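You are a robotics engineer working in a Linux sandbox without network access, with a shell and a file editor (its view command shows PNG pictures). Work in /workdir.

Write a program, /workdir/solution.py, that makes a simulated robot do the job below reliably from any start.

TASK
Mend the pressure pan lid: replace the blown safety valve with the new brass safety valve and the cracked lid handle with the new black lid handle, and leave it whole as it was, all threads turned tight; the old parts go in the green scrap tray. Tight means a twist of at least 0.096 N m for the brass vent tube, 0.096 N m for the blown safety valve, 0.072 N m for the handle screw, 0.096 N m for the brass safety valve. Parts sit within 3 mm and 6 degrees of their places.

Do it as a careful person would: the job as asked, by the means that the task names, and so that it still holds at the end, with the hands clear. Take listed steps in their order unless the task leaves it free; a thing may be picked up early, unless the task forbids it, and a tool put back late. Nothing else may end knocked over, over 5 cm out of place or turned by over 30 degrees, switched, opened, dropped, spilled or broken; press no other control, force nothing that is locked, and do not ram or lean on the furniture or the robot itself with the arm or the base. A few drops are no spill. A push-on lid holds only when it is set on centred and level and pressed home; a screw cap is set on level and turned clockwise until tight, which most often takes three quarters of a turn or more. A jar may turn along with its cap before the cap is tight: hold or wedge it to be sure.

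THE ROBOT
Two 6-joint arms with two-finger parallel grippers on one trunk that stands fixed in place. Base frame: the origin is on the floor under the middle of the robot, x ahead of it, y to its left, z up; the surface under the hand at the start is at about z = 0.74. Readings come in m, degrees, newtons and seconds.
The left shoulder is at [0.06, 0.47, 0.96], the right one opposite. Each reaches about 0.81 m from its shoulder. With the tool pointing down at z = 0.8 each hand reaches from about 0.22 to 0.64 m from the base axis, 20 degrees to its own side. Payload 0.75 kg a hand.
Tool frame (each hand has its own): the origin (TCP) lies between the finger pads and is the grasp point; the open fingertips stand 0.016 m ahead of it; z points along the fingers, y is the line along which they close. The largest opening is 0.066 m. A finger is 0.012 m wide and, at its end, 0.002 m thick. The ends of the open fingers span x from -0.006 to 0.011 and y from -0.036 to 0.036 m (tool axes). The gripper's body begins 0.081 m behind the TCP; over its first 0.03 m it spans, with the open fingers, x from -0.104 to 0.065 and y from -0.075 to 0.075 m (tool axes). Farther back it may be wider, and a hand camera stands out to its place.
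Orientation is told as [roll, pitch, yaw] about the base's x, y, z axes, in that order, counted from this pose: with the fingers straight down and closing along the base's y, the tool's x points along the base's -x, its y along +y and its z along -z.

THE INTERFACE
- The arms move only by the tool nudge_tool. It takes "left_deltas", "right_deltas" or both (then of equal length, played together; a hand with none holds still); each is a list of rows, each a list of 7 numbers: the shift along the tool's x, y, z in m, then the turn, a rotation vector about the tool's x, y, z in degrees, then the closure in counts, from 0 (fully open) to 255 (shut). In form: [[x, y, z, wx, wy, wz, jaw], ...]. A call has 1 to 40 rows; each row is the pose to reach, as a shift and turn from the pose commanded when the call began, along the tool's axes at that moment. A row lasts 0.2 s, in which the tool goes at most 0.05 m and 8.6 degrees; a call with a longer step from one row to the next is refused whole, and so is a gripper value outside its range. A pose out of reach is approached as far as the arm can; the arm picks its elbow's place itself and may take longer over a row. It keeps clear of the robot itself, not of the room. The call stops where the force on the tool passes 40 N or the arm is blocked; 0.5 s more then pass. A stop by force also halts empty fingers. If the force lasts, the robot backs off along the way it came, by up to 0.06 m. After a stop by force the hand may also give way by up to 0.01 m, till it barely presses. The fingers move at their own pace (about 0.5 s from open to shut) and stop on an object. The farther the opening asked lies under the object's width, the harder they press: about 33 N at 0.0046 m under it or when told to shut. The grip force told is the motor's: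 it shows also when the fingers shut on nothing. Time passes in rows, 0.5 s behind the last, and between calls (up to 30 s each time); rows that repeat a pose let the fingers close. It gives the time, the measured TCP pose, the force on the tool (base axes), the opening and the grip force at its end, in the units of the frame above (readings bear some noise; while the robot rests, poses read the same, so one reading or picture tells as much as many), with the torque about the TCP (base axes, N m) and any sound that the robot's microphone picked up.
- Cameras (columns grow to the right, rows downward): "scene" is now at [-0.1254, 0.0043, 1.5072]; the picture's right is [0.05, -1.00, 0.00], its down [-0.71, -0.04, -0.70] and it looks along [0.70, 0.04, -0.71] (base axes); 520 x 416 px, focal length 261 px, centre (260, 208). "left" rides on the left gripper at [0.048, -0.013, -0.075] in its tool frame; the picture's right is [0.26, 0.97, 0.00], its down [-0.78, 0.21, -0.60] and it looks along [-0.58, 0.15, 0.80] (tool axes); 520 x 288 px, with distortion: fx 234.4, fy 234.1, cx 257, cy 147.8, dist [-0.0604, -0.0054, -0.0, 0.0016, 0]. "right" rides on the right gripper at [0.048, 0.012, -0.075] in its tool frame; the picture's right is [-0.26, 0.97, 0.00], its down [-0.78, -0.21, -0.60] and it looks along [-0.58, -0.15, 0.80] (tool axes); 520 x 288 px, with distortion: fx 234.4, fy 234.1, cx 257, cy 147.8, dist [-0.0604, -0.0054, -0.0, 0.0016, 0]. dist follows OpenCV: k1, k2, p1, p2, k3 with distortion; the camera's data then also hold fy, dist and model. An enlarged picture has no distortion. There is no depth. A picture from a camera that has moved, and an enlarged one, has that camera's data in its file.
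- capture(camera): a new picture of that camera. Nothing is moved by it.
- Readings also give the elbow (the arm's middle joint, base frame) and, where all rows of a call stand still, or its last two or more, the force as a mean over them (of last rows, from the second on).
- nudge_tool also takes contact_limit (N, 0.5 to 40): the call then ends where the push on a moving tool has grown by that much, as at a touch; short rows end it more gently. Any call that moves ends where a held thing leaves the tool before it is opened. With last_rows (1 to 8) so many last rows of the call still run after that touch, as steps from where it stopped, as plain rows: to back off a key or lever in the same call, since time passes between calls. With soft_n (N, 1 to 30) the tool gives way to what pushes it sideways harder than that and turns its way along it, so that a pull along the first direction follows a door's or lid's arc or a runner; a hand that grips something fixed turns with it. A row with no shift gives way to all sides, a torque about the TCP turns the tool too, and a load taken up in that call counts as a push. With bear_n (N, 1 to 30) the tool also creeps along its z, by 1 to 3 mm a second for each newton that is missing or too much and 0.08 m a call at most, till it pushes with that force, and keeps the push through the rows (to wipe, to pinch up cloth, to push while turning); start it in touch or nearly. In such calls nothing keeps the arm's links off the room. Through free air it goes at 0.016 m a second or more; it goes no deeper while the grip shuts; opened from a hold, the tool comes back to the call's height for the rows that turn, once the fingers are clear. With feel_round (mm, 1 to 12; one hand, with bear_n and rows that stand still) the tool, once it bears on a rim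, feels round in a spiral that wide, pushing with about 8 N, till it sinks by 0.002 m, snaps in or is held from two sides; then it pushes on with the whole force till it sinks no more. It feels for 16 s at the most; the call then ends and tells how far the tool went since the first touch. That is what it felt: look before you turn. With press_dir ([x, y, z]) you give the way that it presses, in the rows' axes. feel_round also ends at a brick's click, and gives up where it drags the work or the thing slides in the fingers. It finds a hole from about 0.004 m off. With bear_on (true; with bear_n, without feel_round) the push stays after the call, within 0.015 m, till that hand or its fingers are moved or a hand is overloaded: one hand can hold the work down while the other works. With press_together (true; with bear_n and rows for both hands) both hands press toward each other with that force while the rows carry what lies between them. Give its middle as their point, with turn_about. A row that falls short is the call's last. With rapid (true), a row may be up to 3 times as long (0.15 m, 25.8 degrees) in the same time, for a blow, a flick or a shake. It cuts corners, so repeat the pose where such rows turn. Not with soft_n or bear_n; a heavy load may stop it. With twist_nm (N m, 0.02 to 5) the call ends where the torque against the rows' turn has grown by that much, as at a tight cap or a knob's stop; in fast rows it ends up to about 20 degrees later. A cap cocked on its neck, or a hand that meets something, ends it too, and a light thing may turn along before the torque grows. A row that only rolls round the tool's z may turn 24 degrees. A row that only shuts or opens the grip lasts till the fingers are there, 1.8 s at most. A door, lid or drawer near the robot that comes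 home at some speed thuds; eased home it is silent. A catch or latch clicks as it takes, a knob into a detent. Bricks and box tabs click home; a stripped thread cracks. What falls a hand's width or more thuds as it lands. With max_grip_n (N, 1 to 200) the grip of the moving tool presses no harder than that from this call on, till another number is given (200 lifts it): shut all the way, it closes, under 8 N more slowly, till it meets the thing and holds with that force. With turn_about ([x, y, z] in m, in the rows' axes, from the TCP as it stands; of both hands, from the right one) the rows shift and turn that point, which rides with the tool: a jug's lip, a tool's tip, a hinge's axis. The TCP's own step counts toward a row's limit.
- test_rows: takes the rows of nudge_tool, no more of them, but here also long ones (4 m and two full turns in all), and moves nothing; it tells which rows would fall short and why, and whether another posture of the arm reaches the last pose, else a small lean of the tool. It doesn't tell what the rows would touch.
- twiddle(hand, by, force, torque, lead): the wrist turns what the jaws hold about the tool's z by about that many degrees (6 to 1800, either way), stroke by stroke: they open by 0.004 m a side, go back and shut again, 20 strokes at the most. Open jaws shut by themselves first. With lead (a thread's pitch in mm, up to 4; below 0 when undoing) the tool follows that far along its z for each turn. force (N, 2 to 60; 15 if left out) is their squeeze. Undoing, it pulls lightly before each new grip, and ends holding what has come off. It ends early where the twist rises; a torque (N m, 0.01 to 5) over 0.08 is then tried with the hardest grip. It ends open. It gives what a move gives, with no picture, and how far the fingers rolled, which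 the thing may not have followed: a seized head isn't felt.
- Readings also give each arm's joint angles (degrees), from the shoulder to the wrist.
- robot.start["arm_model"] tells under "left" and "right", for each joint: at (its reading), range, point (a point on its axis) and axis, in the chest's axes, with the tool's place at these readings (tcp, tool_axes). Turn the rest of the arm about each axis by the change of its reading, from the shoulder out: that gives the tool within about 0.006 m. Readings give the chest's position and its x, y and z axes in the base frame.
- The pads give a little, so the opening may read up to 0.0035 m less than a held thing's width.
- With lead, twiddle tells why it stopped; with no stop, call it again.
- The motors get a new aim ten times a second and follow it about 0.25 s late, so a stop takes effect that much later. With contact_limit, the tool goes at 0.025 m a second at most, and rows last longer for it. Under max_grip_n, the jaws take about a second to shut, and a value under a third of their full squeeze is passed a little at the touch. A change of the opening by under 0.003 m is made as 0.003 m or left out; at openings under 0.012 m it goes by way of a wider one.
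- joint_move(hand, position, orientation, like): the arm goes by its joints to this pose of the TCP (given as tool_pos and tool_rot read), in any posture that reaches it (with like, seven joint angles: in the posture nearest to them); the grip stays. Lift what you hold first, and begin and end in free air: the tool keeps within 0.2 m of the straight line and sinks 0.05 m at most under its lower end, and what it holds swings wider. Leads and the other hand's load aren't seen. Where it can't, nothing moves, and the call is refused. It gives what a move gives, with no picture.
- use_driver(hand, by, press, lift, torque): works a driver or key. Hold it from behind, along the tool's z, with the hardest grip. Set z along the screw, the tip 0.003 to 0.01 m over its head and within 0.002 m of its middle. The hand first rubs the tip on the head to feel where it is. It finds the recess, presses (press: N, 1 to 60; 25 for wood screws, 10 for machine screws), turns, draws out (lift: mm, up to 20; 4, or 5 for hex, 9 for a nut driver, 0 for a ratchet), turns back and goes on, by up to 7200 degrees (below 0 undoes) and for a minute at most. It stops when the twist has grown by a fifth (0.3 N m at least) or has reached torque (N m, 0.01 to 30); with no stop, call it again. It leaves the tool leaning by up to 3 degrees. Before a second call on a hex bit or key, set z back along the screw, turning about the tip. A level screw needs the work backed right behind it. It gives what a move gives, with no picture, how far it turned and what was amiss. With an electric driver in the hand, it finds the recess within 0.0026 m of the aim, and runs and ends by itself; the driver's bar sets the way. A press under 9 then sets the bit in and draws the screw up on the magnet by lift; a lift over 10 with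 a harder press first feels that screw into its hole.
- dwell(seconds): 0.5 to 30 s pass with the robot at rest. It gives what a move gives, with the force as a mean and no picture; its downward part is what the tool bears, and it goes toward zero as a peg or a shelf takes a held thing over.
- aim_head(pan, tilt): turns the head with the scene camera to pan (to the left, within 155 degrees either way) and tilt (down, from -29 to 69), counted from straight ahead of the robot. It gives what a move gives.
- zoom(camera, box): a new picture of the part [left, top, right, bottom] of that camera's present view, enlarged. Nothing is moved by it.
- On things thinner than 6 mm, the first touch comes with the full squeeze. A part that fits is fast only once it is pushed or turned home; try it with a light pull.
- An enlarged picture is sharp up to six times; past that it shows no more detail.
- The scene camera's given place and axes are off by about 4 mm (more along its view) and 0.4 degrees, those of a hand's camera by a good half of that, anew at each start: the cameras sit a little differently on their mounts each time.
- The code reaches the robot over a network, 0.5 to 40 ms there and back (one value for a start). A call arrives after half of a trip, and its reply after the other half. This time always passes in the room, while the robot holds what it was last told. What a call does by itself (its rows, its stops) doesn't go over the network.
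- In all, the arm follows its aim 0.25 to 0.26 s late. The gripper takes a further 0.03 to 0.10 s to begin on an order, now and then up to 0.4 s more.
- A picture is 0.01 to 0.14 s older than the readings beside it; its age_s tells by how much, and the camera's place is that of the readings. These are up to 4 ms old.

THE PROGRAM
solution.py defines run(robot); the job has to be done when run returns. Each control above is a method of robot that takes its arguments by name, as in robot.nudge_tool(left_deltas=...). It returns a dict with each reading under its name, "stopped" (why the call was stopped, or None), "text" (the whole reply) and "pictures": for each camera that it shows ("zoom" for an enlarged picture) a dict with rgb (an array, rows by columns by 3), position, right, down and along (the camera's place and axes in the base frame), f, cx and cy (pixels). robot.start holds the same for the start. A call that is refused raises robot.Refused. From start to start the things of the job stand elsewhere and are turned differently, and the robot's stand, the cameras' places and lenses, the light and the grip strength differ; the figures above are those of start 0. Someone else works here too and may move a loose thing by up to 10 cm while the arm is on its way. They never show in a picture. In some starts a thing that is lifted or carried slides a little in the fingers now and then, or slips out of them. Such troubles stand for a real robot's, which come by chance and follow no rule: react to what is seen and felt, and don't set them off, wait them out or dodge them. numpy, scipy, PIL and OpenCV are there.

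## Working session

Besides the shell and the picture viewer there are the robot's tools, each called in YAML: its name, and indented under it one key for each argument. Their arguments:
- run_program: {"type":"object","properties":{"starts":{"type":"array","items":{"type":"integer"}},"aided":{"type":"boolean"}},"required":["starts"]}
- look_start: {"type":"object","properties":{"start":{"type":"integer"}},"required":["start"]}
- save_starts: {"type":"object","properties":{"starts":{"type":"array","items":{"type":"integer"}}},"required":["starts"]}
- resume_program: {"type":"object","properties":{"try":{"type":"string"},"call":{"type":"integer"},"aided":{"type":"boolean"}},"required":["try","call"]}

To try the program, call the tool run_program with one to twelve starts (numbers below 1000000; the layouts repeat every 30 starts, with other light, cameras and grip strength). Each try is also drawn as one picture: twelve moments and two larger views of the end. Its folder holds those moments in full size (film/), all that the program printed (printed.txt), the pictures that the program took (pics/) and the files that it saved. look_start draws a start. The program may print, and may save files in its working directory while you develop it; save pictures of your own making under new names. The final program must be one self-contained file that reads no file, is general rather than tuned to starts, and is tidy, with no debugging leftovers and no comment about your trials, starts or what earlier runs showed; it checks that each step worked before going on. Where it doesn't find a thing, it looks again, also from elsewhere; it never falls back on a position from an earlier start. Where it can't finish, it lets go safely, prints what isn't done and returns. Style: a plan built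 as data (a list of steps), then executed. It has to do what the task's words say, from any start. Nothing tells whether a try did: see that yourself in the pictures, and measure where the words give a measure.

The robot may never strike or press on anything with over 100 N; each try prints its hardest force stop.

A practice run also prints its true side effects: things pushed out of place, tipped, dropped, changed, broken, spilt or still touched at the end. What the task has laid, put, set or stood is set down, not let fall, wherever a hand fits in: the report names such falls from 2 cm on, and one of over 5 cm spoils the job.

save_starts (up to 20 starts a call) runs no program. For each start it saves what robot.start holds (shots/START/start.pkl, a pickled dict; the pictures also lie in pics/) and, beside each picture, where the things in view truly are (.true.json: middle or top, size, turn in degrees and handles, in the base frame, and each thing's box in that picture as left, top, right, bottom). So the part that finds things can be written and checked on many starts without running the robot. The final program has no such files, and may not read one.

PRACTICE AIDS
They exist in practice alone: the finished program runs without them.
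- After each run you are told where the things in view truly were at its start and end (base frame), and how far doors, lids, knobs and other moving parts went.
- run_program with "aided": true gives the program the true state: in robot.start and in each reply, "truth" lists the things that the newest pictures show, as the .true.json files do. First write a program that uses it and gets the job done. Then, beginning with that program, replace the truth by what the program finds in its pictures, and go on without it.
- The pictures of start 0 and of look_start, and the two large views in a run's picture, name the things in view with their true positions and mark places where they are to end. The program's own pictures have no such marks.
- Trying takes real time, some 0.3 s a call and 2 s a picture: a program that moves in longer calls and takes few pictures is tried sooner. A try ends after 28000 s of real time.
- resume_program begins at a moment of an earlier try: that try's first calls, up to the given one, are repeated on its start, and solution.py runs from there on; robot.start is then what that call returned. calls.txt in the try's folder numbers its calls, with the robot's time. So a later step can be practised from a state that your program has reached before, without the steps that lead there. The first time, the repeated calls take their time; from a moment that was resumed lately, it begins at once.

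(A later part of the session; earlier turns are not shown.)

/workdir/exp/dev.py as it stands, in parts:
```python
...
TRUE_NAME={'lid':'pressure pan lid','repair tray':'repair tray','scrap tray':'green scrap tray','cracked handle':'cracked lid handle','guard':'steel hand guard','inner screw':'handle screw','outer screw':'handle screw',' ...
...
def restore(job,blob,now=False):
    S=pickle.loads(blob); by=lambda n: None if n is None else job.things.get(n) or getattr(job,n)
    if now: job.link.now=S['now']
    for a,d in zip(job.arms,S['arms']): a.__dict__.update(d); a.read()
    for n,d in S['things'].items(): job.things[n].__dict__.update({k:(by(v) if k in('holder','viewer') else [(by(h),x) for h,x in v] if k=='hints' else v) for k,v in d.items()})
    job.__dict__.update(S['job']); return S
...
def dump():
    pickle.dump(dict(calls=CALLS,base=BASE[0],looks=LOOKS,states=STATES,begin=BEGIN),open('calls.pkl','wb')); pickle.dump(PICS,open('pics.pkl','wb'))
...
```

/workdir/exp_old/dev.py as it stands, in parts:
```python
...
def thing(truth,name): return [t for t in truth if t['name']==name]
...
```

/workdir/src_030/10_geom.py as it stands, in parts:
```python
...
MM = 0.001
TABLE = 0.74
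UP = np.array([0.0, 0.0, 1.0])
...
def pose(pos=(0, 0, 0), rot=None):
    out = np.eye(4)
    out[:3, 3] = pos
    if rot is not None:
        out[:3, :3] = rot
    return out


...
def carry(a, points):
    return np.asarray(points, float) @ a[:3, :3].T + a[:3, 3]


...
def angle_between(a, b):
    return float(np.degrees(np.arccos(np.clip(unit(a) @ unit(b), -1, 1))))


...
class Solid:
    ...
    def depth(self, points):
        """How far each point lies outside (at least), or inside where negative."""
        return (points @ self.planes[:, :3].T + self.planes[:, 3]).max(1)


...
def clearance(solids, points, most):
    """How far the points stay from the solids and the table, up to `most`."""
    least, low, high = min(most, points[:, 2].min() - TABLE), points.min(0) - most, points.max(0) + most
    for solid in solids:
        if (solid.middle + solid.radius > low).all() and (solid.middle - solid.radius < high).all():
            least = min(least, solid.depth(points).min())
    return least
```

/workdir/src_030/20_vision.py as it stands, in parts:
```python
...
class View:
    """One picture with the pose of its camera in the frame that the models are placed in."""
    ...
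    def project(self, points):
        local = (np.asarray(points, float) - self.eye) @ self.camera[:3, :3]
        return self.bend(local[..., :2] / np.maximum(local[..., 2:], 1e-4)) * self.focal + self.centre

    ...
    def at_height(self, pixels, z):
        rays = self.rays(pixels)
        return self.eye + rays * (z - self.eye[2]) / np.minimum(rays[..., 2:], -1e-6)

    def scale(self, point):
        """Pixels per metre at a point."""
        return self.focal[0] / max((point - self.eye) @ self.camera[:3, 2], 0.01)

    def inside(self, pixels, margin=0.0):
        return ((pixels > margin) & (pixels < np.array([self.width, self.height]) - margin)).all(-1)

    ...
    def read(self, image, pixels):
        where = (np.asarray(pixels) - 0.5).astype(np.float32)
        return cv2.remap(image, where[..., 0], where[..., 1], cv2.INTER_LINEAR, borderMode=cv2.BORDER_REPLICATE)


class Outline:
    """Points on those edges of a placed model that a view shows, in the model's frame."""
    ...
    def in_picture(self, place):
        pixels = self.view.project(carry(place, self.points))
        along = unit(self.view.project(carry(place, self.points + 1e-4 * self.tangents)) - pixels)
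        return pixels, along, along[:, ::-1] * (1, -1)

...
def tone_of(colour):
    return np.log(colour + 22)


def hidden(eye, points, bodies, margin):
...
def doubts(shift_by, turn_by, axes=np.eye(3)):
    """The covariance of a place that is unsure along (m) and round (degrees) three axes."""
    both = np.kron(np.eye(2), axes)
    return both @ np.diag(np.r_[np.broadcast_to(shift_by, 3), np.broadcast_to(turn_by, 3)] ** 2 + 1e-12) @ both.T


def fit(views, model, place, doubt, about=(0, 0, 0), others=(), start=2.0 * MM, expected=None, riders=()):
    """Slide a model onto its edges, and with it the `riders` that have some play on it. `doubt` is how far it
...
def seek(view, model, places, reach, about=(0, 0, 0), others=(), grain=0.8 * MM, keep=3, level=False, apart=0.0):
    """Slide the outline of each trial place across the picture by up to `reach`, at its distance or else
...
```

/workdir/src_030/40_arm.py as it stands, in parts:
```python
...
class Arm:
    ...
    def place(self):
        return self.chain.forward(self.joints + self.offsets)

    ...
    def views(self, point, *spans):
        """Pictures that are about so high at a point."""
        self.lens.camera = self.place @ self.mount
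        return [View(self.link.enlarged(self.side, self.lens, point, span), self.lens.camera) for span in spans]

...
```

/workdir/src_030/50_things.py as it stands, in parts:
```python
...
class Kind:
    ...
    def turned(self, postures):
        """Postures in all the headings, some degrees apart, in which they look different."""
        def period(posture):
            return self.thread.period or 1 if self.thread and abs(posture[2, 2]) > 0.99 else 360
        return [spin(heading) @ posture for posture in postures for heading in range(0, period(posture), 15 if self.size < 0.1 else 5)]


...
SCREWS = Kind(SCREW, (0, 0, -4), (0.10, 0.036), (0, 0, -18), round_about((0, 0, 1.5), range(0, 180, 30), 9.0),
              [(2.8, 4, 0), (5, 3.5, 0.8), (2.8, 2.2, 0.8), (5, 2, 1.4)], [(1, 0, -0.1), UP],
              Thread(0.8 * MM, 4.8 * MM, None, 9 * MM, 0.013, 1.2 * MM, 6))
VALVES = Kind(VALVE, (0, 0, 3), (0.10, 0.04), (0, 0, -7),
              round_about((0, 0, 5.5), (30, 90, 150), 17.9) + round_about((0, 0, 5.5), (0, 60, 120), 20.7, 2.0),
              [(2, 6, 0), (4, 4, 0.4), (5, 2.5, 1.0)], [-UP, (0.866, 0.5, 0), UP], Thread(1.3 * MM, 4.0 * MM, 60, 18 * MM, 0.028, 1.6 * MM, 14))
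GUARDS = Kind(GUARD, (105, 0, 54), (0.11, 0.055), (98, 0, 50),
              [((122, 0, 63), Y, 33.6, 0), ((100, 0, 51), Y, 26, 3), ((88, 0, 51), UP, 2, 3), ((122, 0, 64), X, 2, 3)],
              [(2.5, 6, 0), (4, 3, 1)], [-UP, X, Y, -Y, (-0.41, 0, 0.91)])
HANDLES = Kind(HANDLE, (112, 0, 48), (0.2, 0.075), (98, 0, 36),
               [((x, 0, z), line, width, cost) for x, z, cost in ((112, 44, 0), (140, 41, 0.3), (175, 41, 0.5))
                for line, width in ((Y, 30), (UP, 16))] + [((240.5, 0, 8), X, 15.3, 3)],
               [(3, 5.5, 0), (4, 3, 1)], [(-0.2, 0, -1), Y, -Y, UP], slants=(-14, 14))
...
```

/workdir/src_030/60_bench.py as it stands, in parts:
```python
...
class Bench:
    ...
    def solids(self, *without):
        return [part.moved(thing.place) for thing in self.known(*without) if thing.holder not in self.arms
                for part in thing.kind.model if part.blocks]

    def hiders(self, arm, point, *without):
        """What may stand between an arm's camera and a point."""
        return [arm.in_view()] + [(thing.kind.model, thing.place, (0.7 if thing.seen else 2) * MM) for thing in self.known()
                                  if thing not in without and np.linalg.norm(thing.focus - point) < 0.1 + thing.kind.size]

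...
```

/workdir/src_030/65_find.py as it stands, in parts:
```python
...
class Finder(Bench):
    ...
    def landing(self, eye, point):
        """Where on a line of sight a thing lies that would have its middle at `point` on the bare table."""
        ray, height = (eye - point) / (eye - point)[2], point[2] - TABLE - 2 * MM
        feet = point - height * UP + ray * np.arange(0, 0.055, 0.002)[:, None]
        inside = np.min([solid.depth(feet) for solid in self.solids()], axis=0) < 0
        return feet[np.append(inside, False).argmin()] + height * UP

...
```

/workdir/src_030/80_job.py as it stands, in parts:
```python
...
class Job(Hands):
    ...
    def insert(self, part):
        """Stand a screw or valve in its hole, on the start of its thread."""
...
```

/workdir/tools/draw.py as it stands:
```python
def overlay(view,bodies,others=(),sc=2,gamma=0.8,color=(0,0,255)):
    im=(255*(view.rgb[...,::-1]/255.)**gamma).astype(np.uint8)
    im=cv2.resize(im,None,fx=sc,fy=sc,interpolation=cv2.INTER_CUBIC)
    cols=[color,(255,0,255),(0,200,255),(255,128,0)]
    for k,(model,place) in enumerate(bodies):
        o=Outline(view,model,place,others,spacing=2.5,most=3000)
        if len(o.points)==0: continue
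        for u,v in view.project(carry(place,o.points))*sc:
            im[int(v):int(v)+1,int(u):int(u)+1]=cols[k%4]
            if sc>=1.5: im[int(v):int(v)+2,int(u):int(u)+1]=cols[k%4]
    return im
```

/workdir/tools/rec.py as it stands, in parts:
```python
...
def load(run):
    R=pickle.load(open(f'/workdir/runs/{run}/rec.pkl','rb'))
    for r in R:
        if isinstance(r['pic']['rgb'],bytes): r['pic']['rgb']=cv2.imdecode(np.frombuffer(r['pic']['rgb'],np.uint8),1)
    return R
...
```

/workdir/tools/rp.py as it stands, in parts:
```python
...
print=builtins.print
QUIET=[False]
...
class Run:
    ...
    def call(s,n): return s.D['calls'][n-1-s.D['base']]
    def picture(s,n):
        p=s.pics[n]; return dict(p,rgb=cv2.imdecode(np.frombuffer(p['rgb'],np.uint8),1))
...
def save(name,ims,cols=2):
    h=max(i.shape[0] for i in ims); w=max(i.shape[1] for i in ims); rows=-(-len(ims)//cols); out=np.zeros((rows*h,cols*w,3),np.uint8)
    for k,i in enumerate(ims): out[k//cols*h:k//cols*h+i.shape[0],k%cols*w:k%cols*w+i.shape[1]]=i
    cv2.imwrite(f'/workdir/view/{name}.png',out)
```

```bash
cd /workdir; cat > /tmp/w/ds.py <<'E'
import os; os.environ['OMP_NUM_THREADS']='1'; os.environ['OPENBLAS_NUM_THREADS']='1'
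import sys,re; sys.path.insert(0,'/workdir/tools')
from rp import *
cv2.setNumThreads(1)
QUIET[0]=True
rng=np.random.default_rng(int(sys.argv[1])); out=[]
def stage1(job,arm,views,thing,point):
    kind=thing.kind; grain=np.clip(kind.size/40,0.5*MM,3*MM); others=job.hiders(arm,point,thing); res=[]
    for postures,tilt in ((kind.rests,2.5),(kind.leans,9.0)):
        fans=[[pose(point-carry(p,kind.middle))@p for p in kind.turned([one])] for one in postures]
        starts=[p for fan in fans for _,p in seek(views[0],kind.model,fan,0.024,kind.middle,others,grain)]
        fs=[fit(views,kind.model,p,doubts(6*MM,(tilt,tilt,8),p[:3,:3].T),kind.middle,others) for p in starts]
        res+=[(f.score,f.count,f.place,tilt) for f in sorted(fs,key=score_of)[-6:]]
    return res
runs=sorted(glob.glob('/workdir/runs/030_*')+glob.glob('/workdir/runs/029_*'))[int(sys.argv[1])::2]
for run in runs:
    name=run.split('/')[-1]
    try: R=Run(name)
    except Exception: continue
    job=R.job; todo=[]
    for k,l in enumerate(R.looks):
        if l['f']=='identify':
            nxt=[n for n in sorted(R.pics) if n>l['n']][:6]; kind=job.things[l['thing']].kind
            for n in nxt:
                p=R.pics[n]
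                if p['cam'] in('left','right'):
                    span=p['cy']*0+288/p['f']*np.linalg.norm(np.array(p['position'])-l['point'])
                    if abs(span-kind.size-0.05)<0.02 or kind.size>0.1: todo.append((k,n,l['thing'],l['point'],'id')); break
    if len(todo)>14: todo=[todo[i] for i in sorted(set(list(range(6))+list(rng.choice(len(todo),8))))]
    ls=[(k,l) for k,l in enumerate(R.looks) if l['f']=='refit' and l.get('score',0)>0.6 and len(l['views'])>1]
    for i in rng.choice(len(ls),5):
        k,l=ls[i]; n=min((i for i,_ in l['views']),key=lambda i:R.pics[i]['f']); todo.append((k,n,str(rng.choice(['guard','guard','inner screw','new valve'])),None,'rnd'))
    for k,n,tn,point,tag in todo:
        l=R.looks[k]
        try: restore(job,l['state'],True)
        except Exception: continue
        m=max(i for i in range(n-4,n) if 'left_tool_pos' in R.call(i)['reply']) if any('left_tool_pos' in R.call(i)['reply'] for i in range(n-4,n)) else None
        if m: job.link.now=R.call(m)['reply']; [a.read() for a in job.arms]
        arm=getattr(job,R.pics[n]['cam']); v=View(R.picture(n),arm.place@arm.mount); t=job.things[tn]
        if point is None:
            g=v.at_height(np.array([260,144])+rng.uniform(-1,1,2)*[150,60],TABLE+0.005+t.kind.size/6); point=job.landing(v.eye,g)
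        t.lost=True
        try: res=stage1(job,arm,[v],t,point)
        except Exception as e: print('err',name,n,e); continue
        tr=[x for x in R.call(n)['reply'].get('truth') or [] if x['name']==TRUE_NAME[tn] and 'centre' in x]
        out.append(dict(run=name,k=k,n=n,m=m,thing=tn,point=point,tag=tag,res=res,truth=tr))
    print(name,len(out),flush=True)
pickle.dump(out,open('/tmp/w/ds%s.pkl'%sys.argv[1],'wb'))
E
time (python3 /tmp/w/ds.py 0 > /tmp/w/o1 2>&1 & python3 /tmp/w/ds.py 1 > /tmp/w/o2 2>&1; wait); tail -3 /tmp/w/o1 /tmp/w/o2
```

```text
real	3m28.915s
user	6m28.478s
sys	0m1.533s
tail: option used in invalid context -- 3
```

```bash
cd /workdir; tail -n 3 /tmp/w/o1; tail -n 3 /tmp/w/o2; cat > /tmp/w/ev.py <<'E'
import sys,re; sys.path.insert(0,'/workdir/tools')
from rp import *
QUIET[0]=True
D=pickle.load(open('/tmp/w/ds0.pkl','rb'))+pickle.load(open('/tmp/w/ds1.pkl','rb'))
def inner(model):
    c=np.vstack([p.points for p in model]); g=np.random.default_rng(0).uniform(c.min(0),c.max(0),(6000,3))
    return g[np.min([p.depth(g) for p in model if p.blocks],0)<0][:150]
INNER_={k:inner(k.model) for k in (SCREWS,VALVES,GUARDS,HANDLES)}
rows=[]; RS={}
for d in D:
    if d['run'] not in RS: RS={d['run']:Run(d['run'])}
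    R=RS[d['run']]; job=R.job; restore(job,R.looks[d['k']]['state'],True)
    if d['m']: job.link.now=R.call(d['m'])['reply']; [a.read() for a in job.arms]
    arm=getattr(job,R.pics[d['n']]['cam']); v=View(R.picture(d['n']),arm.place@arm.mount); t=job.things[d['thing']]; t.lost=True; kind=t.kind
    others=job.hiders(arm,d['point'],t); solids=job.solids(t,job.things['screwdriver'])
    for score,count,place,tilt in d['res']:
        pts=carry(place,np.vstack([p.points for p in kind.model])); mid=(pts.min(0)+pts.max(0))/2
        best=min(d['truth'],key=lambda x:np.linalg.norm(np.array(x['centre'])-mid),default=None)
        dist=np.linalg.norm(np.array(best['centre'])-mid) if best else 1
        dt=abs(best['tilt']-angle_between(place[:3,2],UP)) if best else 180
        o=Outline(v,kind.model,place,others); w=Outline(v,kind.model,place)
        if len(o.points)<4: continue
        px,al,ac=o.in_picture(place); line=px[:,None]+ac[:,None]*np.arange(-10,11)[:,None]
        col=tone_of(sum(v.read(v.smooth,line+s*al[:,None]) for s in (-3,-1.5,0,1.5,3))/5)
        st=np.sqrt(((col[:,2:]-col[:,:-2])**2).mean(2))
        p3=carry(place,INNER_[kind]); p2=v.project(p3); ok=v.inside(p2,1)
        for m,p,mg in others: ok&=~hidden(v.eye,p3,[(m,p)],0)
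        c=v.read(v.smooth,p2[None])[0]
        rows.append(dict(run=d['run'],n=d['n'],thing=d['thing'],tag=d['tag'],score=score,count=count,tilt=tilt,dist=dist,dt=dt,st=st,w=o.weights,shown=ok.mean(),c=c[ok],gap=clearance(solids,carry(place,kind.points),0.03),place=place,px=v.scale(mid)/1e3,k=d['k'],m=d['m']))
pickle.dump(rows,open('/tmp/w/ev.pkl','wb')); print(len(rows))
E
time python3 /tmp/w/ev.py
```

```text
030_start37 76
030_start42 82
030_start48 89
030_start41 92
030_start47 98
030_start8 105
1684
real	0m22.556s
user	0m22.164s
sys	0m0.604s
```

```bash
cd /workdir; cat > /tmp/w/ev2.py <<'E'
import pickle,numpy as np
rows=pickle.load(open('/tmp/w/ev.pkl','rb'))
def ev(r,a=2.0,b=0.012,q=0.5):
    st=r['st']; peak=st[:,8:11].max(1); fl=np.quantile(st,q,axis=1)
    return (np.clip((peak-b)/(fl+0.004)/a-0.5,0,1)*r['w']).sum()/r['w'].sum()
TINT={'guard':((-0.5,0.5),(-0.1,0.3),(33,300)),'screw':((-0.5,0.45),(-0.1,0.3),(25,300)),'new valve':((0.4,1.6),(0.15,0.7),(25,300)),'blown valve':((-0.3,0.6),(-0.1,0.35),(0,70)),'new handle':((-0.6,0.35),(-0.1,0.3),(0,70)),'cracked handle':((-0.1,0.5),(-0.1,0.2),(30,140))}
def colour(r):
    if len(r['c'])<3: return 0
    L=np.log(r['c']+8); f=np.c_[L[:,0]-L[:,2],L[:,1]-(L[:,0]+L[:,2])/2,r['c'].mean(1)]; T=np.array(TINT['screw' if 'screw' in r['thing'] else r['thing']])
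    return ((f>T[:,0])&(f<T[:,1])).all(1).mean()
for r in rows: r['ev']=ev(r); r['col']=colour(r); r['kind']='screw' if 'screw' in r['thing'] else r['thing']
if __name__=='__main__':
  for kind in sorted({r['kind'] for r in rows}):
    G={}
    for r in rows:
        if r['kind']==kind: G.setdefault((r['run'],r['n']),[]).append(r)
    print('==',kind,len(G))
    f=lambda r:r['ev']*min(1,r['col']/0.5)*min(1,r['shown']/0.6)
    out=[]
    for key,g in G.items():
        r=max(g,key=f); o=max(g,key=lambda r:r['score']); out.append((f(r),'%s %s#%d old %.2f%s new %.2f | sc %.2f ev %.2f col %.2f shown %.2f gap %.0f d %.0f dt %.0f px %.1f'%('TRUE ' if r['dist']<0.022 else 'false',key[0].replace('start',''),key[1],o['score'],'T' if o['dist']<0.022 else 'f',f(r),r['score'],r['ev'],r['col'],r['shown'],r['gap']*1e3,min(r['dist']*1e3,99),r['dt'],r['px'])))
    out.sort(reverse=True); nf=0
    for s,l in out:
        nf+=l.startswith('false')
        if nf<7 or l.startswith('TRUE'): print(l)
E
python3 /tmp/w/ev2.py
```

```text
== guard 61
TRUE  029_2#889 old 0.85T new 0.93 | sc 0.85 ev 0.93 col 0.77 shown 1.00 gap -0 d 3 dt 1 px 2.8
TRUE  030_32#484 old 0.98T new 0.93 | sc 0.98 ev 0.93 col 0.98 shown 1.00 gap 0 d 4 dt 0 px 2.8
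false 029_0#515 old 0.73f new 0.76 | sc 0.62 ev 0.76 col 0.94 shown 0.90 gap -4 d 99 dt 83 px 2.8
false 030_34#489 old 0.55f new 0.62 | sc 0.55 ev 0.66 col 1.00 shown 0.56 gap -3 d 52 dt 153 px 1.9
false 030_41#510 old 0.67f new 0.60 | sc 0.66 ev 0.60 col 0.66 shown 0.96 gap 19 d 99 dt 86 px 2.9
false 030_34#608 old 0.54f new 0.58 | sc 0.52 ev 0.79 col 1.00 shown 0.45 gap -7 d 99 dt 155 px 2.1
false 029_10#350 old 0.78f new 0.57 | sc 0.55 ev 0.57 col 0.64 shown 0.81 gap 2 d 99 dt 153 px 3.1
false 029_0#392 old 0.38f new 0.56 | sc 0.35 ev 0.56 col 1.00 shown 0.70 gap -9 d 77 dt 153 px 1.9
TRUE  029_3#352 old 0.83T new 0.19 | sc 0.44 ev 0.40 col 0.88 shown 0.28 gap -6 d 15 dt 156 px 2.5
TRUE  029_5#1414 old 0.52f new 0.10 | sc 0.45 ev 0.36 col 1.00 shown 0.17 gap -6 d 21 dt 90 px 2.4
== new handle 10
TRUE  029_16#882 old 0.87T new 0.88 | sc 0.87 ev 0.88 col 0.97 shown 0.83 gap -7 d 22 dt 1 px 1.3
false 030_41#1022 old 0.51f new 0.04 | sc 0.49 ev 0.46 col 0.05 shown 0.71 gap -1 d 99 dt 9 px 1.1
false 030_41#932 old 0.60f new 0.04 | sc 0.45 ev 0.49 col 0.04 shown 0.91 gap 12 d 99 dt 75 px 1.4
false 030_41#1216 old 0.62f new 0.03 | sc 0.41 ev 0.45 col 0.03 shown 0.93 gap 11 d 99 dt 76 px 1.4
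false 030_41#953 old 0.44f new 0.02 | sc 0.40 ev 0.33 col 0.04 shown 0.73 gap 16 d 99 dt 4 px 1.1
false 030_41#922 old 0.61f new 0.01 | sc 0.48 ev 0.50 col 0.01 shown 0.72 gap 2 d 99 dt 73 px 1.4
false 030_41#946 old 0.50f new 0.01 | sc 0.45 ev 0.44 col 0.01 shown 0.99 gap 9 d 99 dt 81 px 1.2
== new valve 52
TRUE  030_41#42 old 0.90T new 1.00 | sc 0.83 ev 1.00 col 0.71 shown 1.00 gap -8 d 16 dt 15 px 3.8
TRUE  029_4#43 old 0.92T new 0.99 | sc 0.84 ev 0.99 col 0.74 shown 0.87 gap -3 d 5 dt 23 px 3.7
TRUE  030_42#42 old 0.89T new 0.99 | sc 0.84 ev 0.99 col 0.67 shown 1.00 gap -5 d 15 dt 15 px 3.8
TRUE  029_11#42 old 0.88T new 0.98 | sc 0.80 ev 0.98 col 0.69 shown 1.00 gap -6 d 14 dt 17 px 3.9
TRUE  030_16#42 old 0.94T new 0.98 | sc 0.91 ev 0.98 col 0.68 shown 1.00 gap 1 d 2 dt 1 px 3.8
TRUE  029_16#42 old 0.95T new 0.98 | sc 0.93 ev 0.98 col 0.70 shown 1.00 gap 2 d 3 dt 2 px 3.8
TRUE  030_30#42 old 0.90T new 0.98 | sc 0.82 ev 0.98 col 0.67 shown 1.00 gap -6 d 11 dt 20 px 3.7
TRUE  030_32#41 old 0.86T new 0.97 | sc 0.83 ev 0.97 col 0.69 shown 1.00 gap 3 d 6 dt 164 px 3.9
TRUE  029_10#43 old 0.79T new 0.96 | sc 0.79 ev 0.96 col 0.62 shown 0.94 gap -2 d 9 dt 19 px 3.9
TRUE  029_7#863 old 0.74T new 0.96 | sc 0.74 ev 0.96 col 0.60 shown 1.00 gap -0 d 4 dt 4 px 4.1
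TRUE  029_1#43 old 0.90T new 0.96 | sc 0.83 ev 0.96 col 0.73 shown 1.00 gap -3 d 18 dt 6 px 3.8
TRUE  030_31#42 old 0.88T new 0.94 | sc 0.77 ev 0.94 col 0.73 shown 1.00 gap 0 d 13 dt 4 px 3.7
TRUE  029_5#43 old 0.81T new 0.94 | sc 0.79 ev 0.94 col 0.67 shown 0.99 gap -2 d 4 dt 18 px 3.7
TRUE  030_37#712 old 0.75T new 0.94 | sc 0.75 ev 0.94 col 0.64 shown 0.92 gap -3 d 11 dt 0 px 4.0
TRUE  030_37#42 old 0.90T new 0.93 | sc 0.90 ev 0.93 col 0.73 shown 1.00 gap 0 d 6 dt 2 px 3.8
TRUE  029_0#42 old 0.89T new 0.93 | sc 0.82 ev 0.93 col 0.71 shown 1.00 gap -2 d 7 dt 6 px 3.7
TRUE  029_9#959 old 0.96T new 0.92 | sc 0.96 ev 0.92 col 0.68 shown 0.91 gap -4 d 2 dt 1 px 2.6
TRUE  030_34#43 old 0.90T new 0.91 | sc 0.85 ev 0.91 col 0.65 shown 0.80 gap -4 d 7 dt 31 px 3.8
TRUE  030_8#759 old 0.78T new 0.90 | sc 0.76 ev 0.90 col 0.89 shown 1.00 gap 4 d 4 dt 0 px 3.9
TRUE  029_7#42 old 0.83T new 0.87 | sc 0.78 ev 0.87 col 0.74 shown 1.00 gap 1 d 5 dt 6 px 3.7
TRUE  030_47#42 old 0.75T new 0.85 | sc 0.75 ev 0.85 col 0.95 shown 1.00 gap 3 d 8 dt 1 px 3.9
TRUE  029_8#747 old 0.82T new 0.85 | sc 0.81 ev 0.85 col 0.83 shown 1.00 gap 3 d 4 dt 1 px 4.0
TRUE  029_2#42 old 0.82T new 0.82 | sc 0.80 ev 0.82 col 0.69 shown 1.00 gap 2 d 3 dt 0 px 3.9
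TRUE  029_8#817 old 0.75T new 0.80 | sc 0.70 ev 0.80 col 0.93 shown 0.95 gap 0 d 5 dt 1 px 2.8
TRUE  030_48#42 old 0.74T new 0.76 | sc 0.73 ev 0.76 col 0.93 shown 1.00 gap 4 d 4 dt 3 px 3.9
TRUE  029_9#43 old 0.76T new 0.76 | sc 0.74 ev 0.76 col 0.93 shown 1.00 gap 3 d 7 dt 2 px 3.7
TRUE  030_48#893 old 0.69T new 0.76 | sc 0.64 ev 0.76 col 0.91 shown 1.00 gap -4 d 9 dt 1 px 4.0
TRUE  029_3#46 old 0.72T new 0.73 | sc 0.65 ev 0.73 col 0.92 shown 1.00 gap 1 d 5 dt 11 px 4.1
TRUE  030_8#43 old 0.88f new 0.72 | sc 0.70 ev 0.72 col 0.72 shown 1.00 gap 3 d 2 dt 1 px 3.8
TRUE  029_8#43 old 0.82T new 0.71 | sc 0.69 ev 0.71 col 0.65 shown 1.00 gap 3 d 3 dt 1 px 3.8
TRUE  030_33#42 old 0.70T new 0.70 | sc 0.67 ev 0.70 col 0.95 shown 1.00 gap 5 d 6 dt 1 px 3.8
false 030_37#1097 old 0.40f new 0.36 | sc 0.34 ev 0.41 col 0.82 shown 0.52 gap 13 d 99 dt 180 px 2.2
false 029_3#44 old 0.47f new 0.06 | sc 0.46 ev 0.47 col 0.06 shown 1.00 gap -8 d 99 dt 12 px 3.9
false 029_3#42 old 0.47f new 0.03 | sc 0.47 ev 0.39 col 0.04 shown 1.00 gap 1 d 99 dt 10 px 4.0
false 030_16#798 old 0.53f new 0.01 | sc 0.27 ev 0.34 col 0.02 shown 0.31 gap -3 d 29 dt 180 px 2.2
false 030_48#1064 old 1.00f new 0.00 | sc 0.00 ev 0.34 col 0.00 shown 0.08 gap 9 d 81 dt 90 px 2.2
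false 030_47#156 old 0.33f new 0.00 | sc 0.00 ev 1.00 col 0.00 shown 0.00 gap -12 d 99 dt 180 px 2.0
== screw 37
false 029_16#590 old 0.89f new 0.81 | sc 0.89 ev 0.81 col 1.00 shown 0.67 gap -6 d 99 dt 180 px 2.3
false 030_42#350 old 0.80T new 0.78 | sc 0.78 ev 0.78 col 0.97 shown 0.92 gap 3 d 23 dt 156 px 2.7
TRUE  030_16#1237 old 0.79T new 0.76 | sc 0.79 ev 0.76 col 1.00 shown 0.83 gap -2 d 19 dt 157 px 3.8
false 030_34#1348 old 0.88f new 0.73 | sc 0.71 ev 0.73 col 0.87 shown 0.71 gap 5 d 99 dt 177 px 3.8
false 029_16#792 old 0.86f new 0.66 | sc 0.79 ev 0.66 col 1.00 shown 0.98 gap -1 d 99 dt 180 px 2.3
false 030_16#1137 old 0.70f new 0.65 | sc 0.70 ev 0.65 col 1.00 shown 0.99 gap 0 d 22 dt 160 px 3.8
false 030_31#599 old 1.00f new 0.61 | sc 0.46 ev 0.61 col 1.00 shown 0.65 gap -3 d 99 dt 179 px 2.5
```

```bash
cd /workdir; cat > /tmp/w/ev3.py <<'E'
import sys; sys.path.insert(0,'/workdir/tools'); sys.path.insert(0,'/tmp/w')
from rp import *
import ev2
QUIET[0]=True
f=lambda r:r['ev']*min(1,r['col']/0.5)*min(1,r['shown']/0.6)
ims=[]
for a in sys.argv[1:]:
    run,n=a.split('#'); run=run.replace('_','_start'); r=max((r for r in ev2.rows if r['run']==run and r['n']==int(n)),key=f)
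    R=Run(run); job=R.job; restore(job,R.looks[r['k']]['state'],True)
    if r['m']: job.link.now=R.call(r['m'])['reply']; [x.read() for x in job.arms]
    arm=getattr(job,R.pics[r['n']]['cam']); v=View(R.picture(r['n']),arm.place@arm.mount); t=job.things[r['thing']]
    im=overlay(v,[(t.kind.model,r['place'])],[],1.0); cv2.putText(im,a,(5,20),0,0.6,(0,255,255),2); ims.append(im)
save('v1',ims,3)
E
python3 /tmp/w/ev3.py 029_0#515 030_34#489 030_41#510 030_34#608 029_10#350 029_0#392 029_16#590 030_34#1348 029_16#792 030_16#1137 030_31#599 030_16#1237
```

```text
(no output)
```

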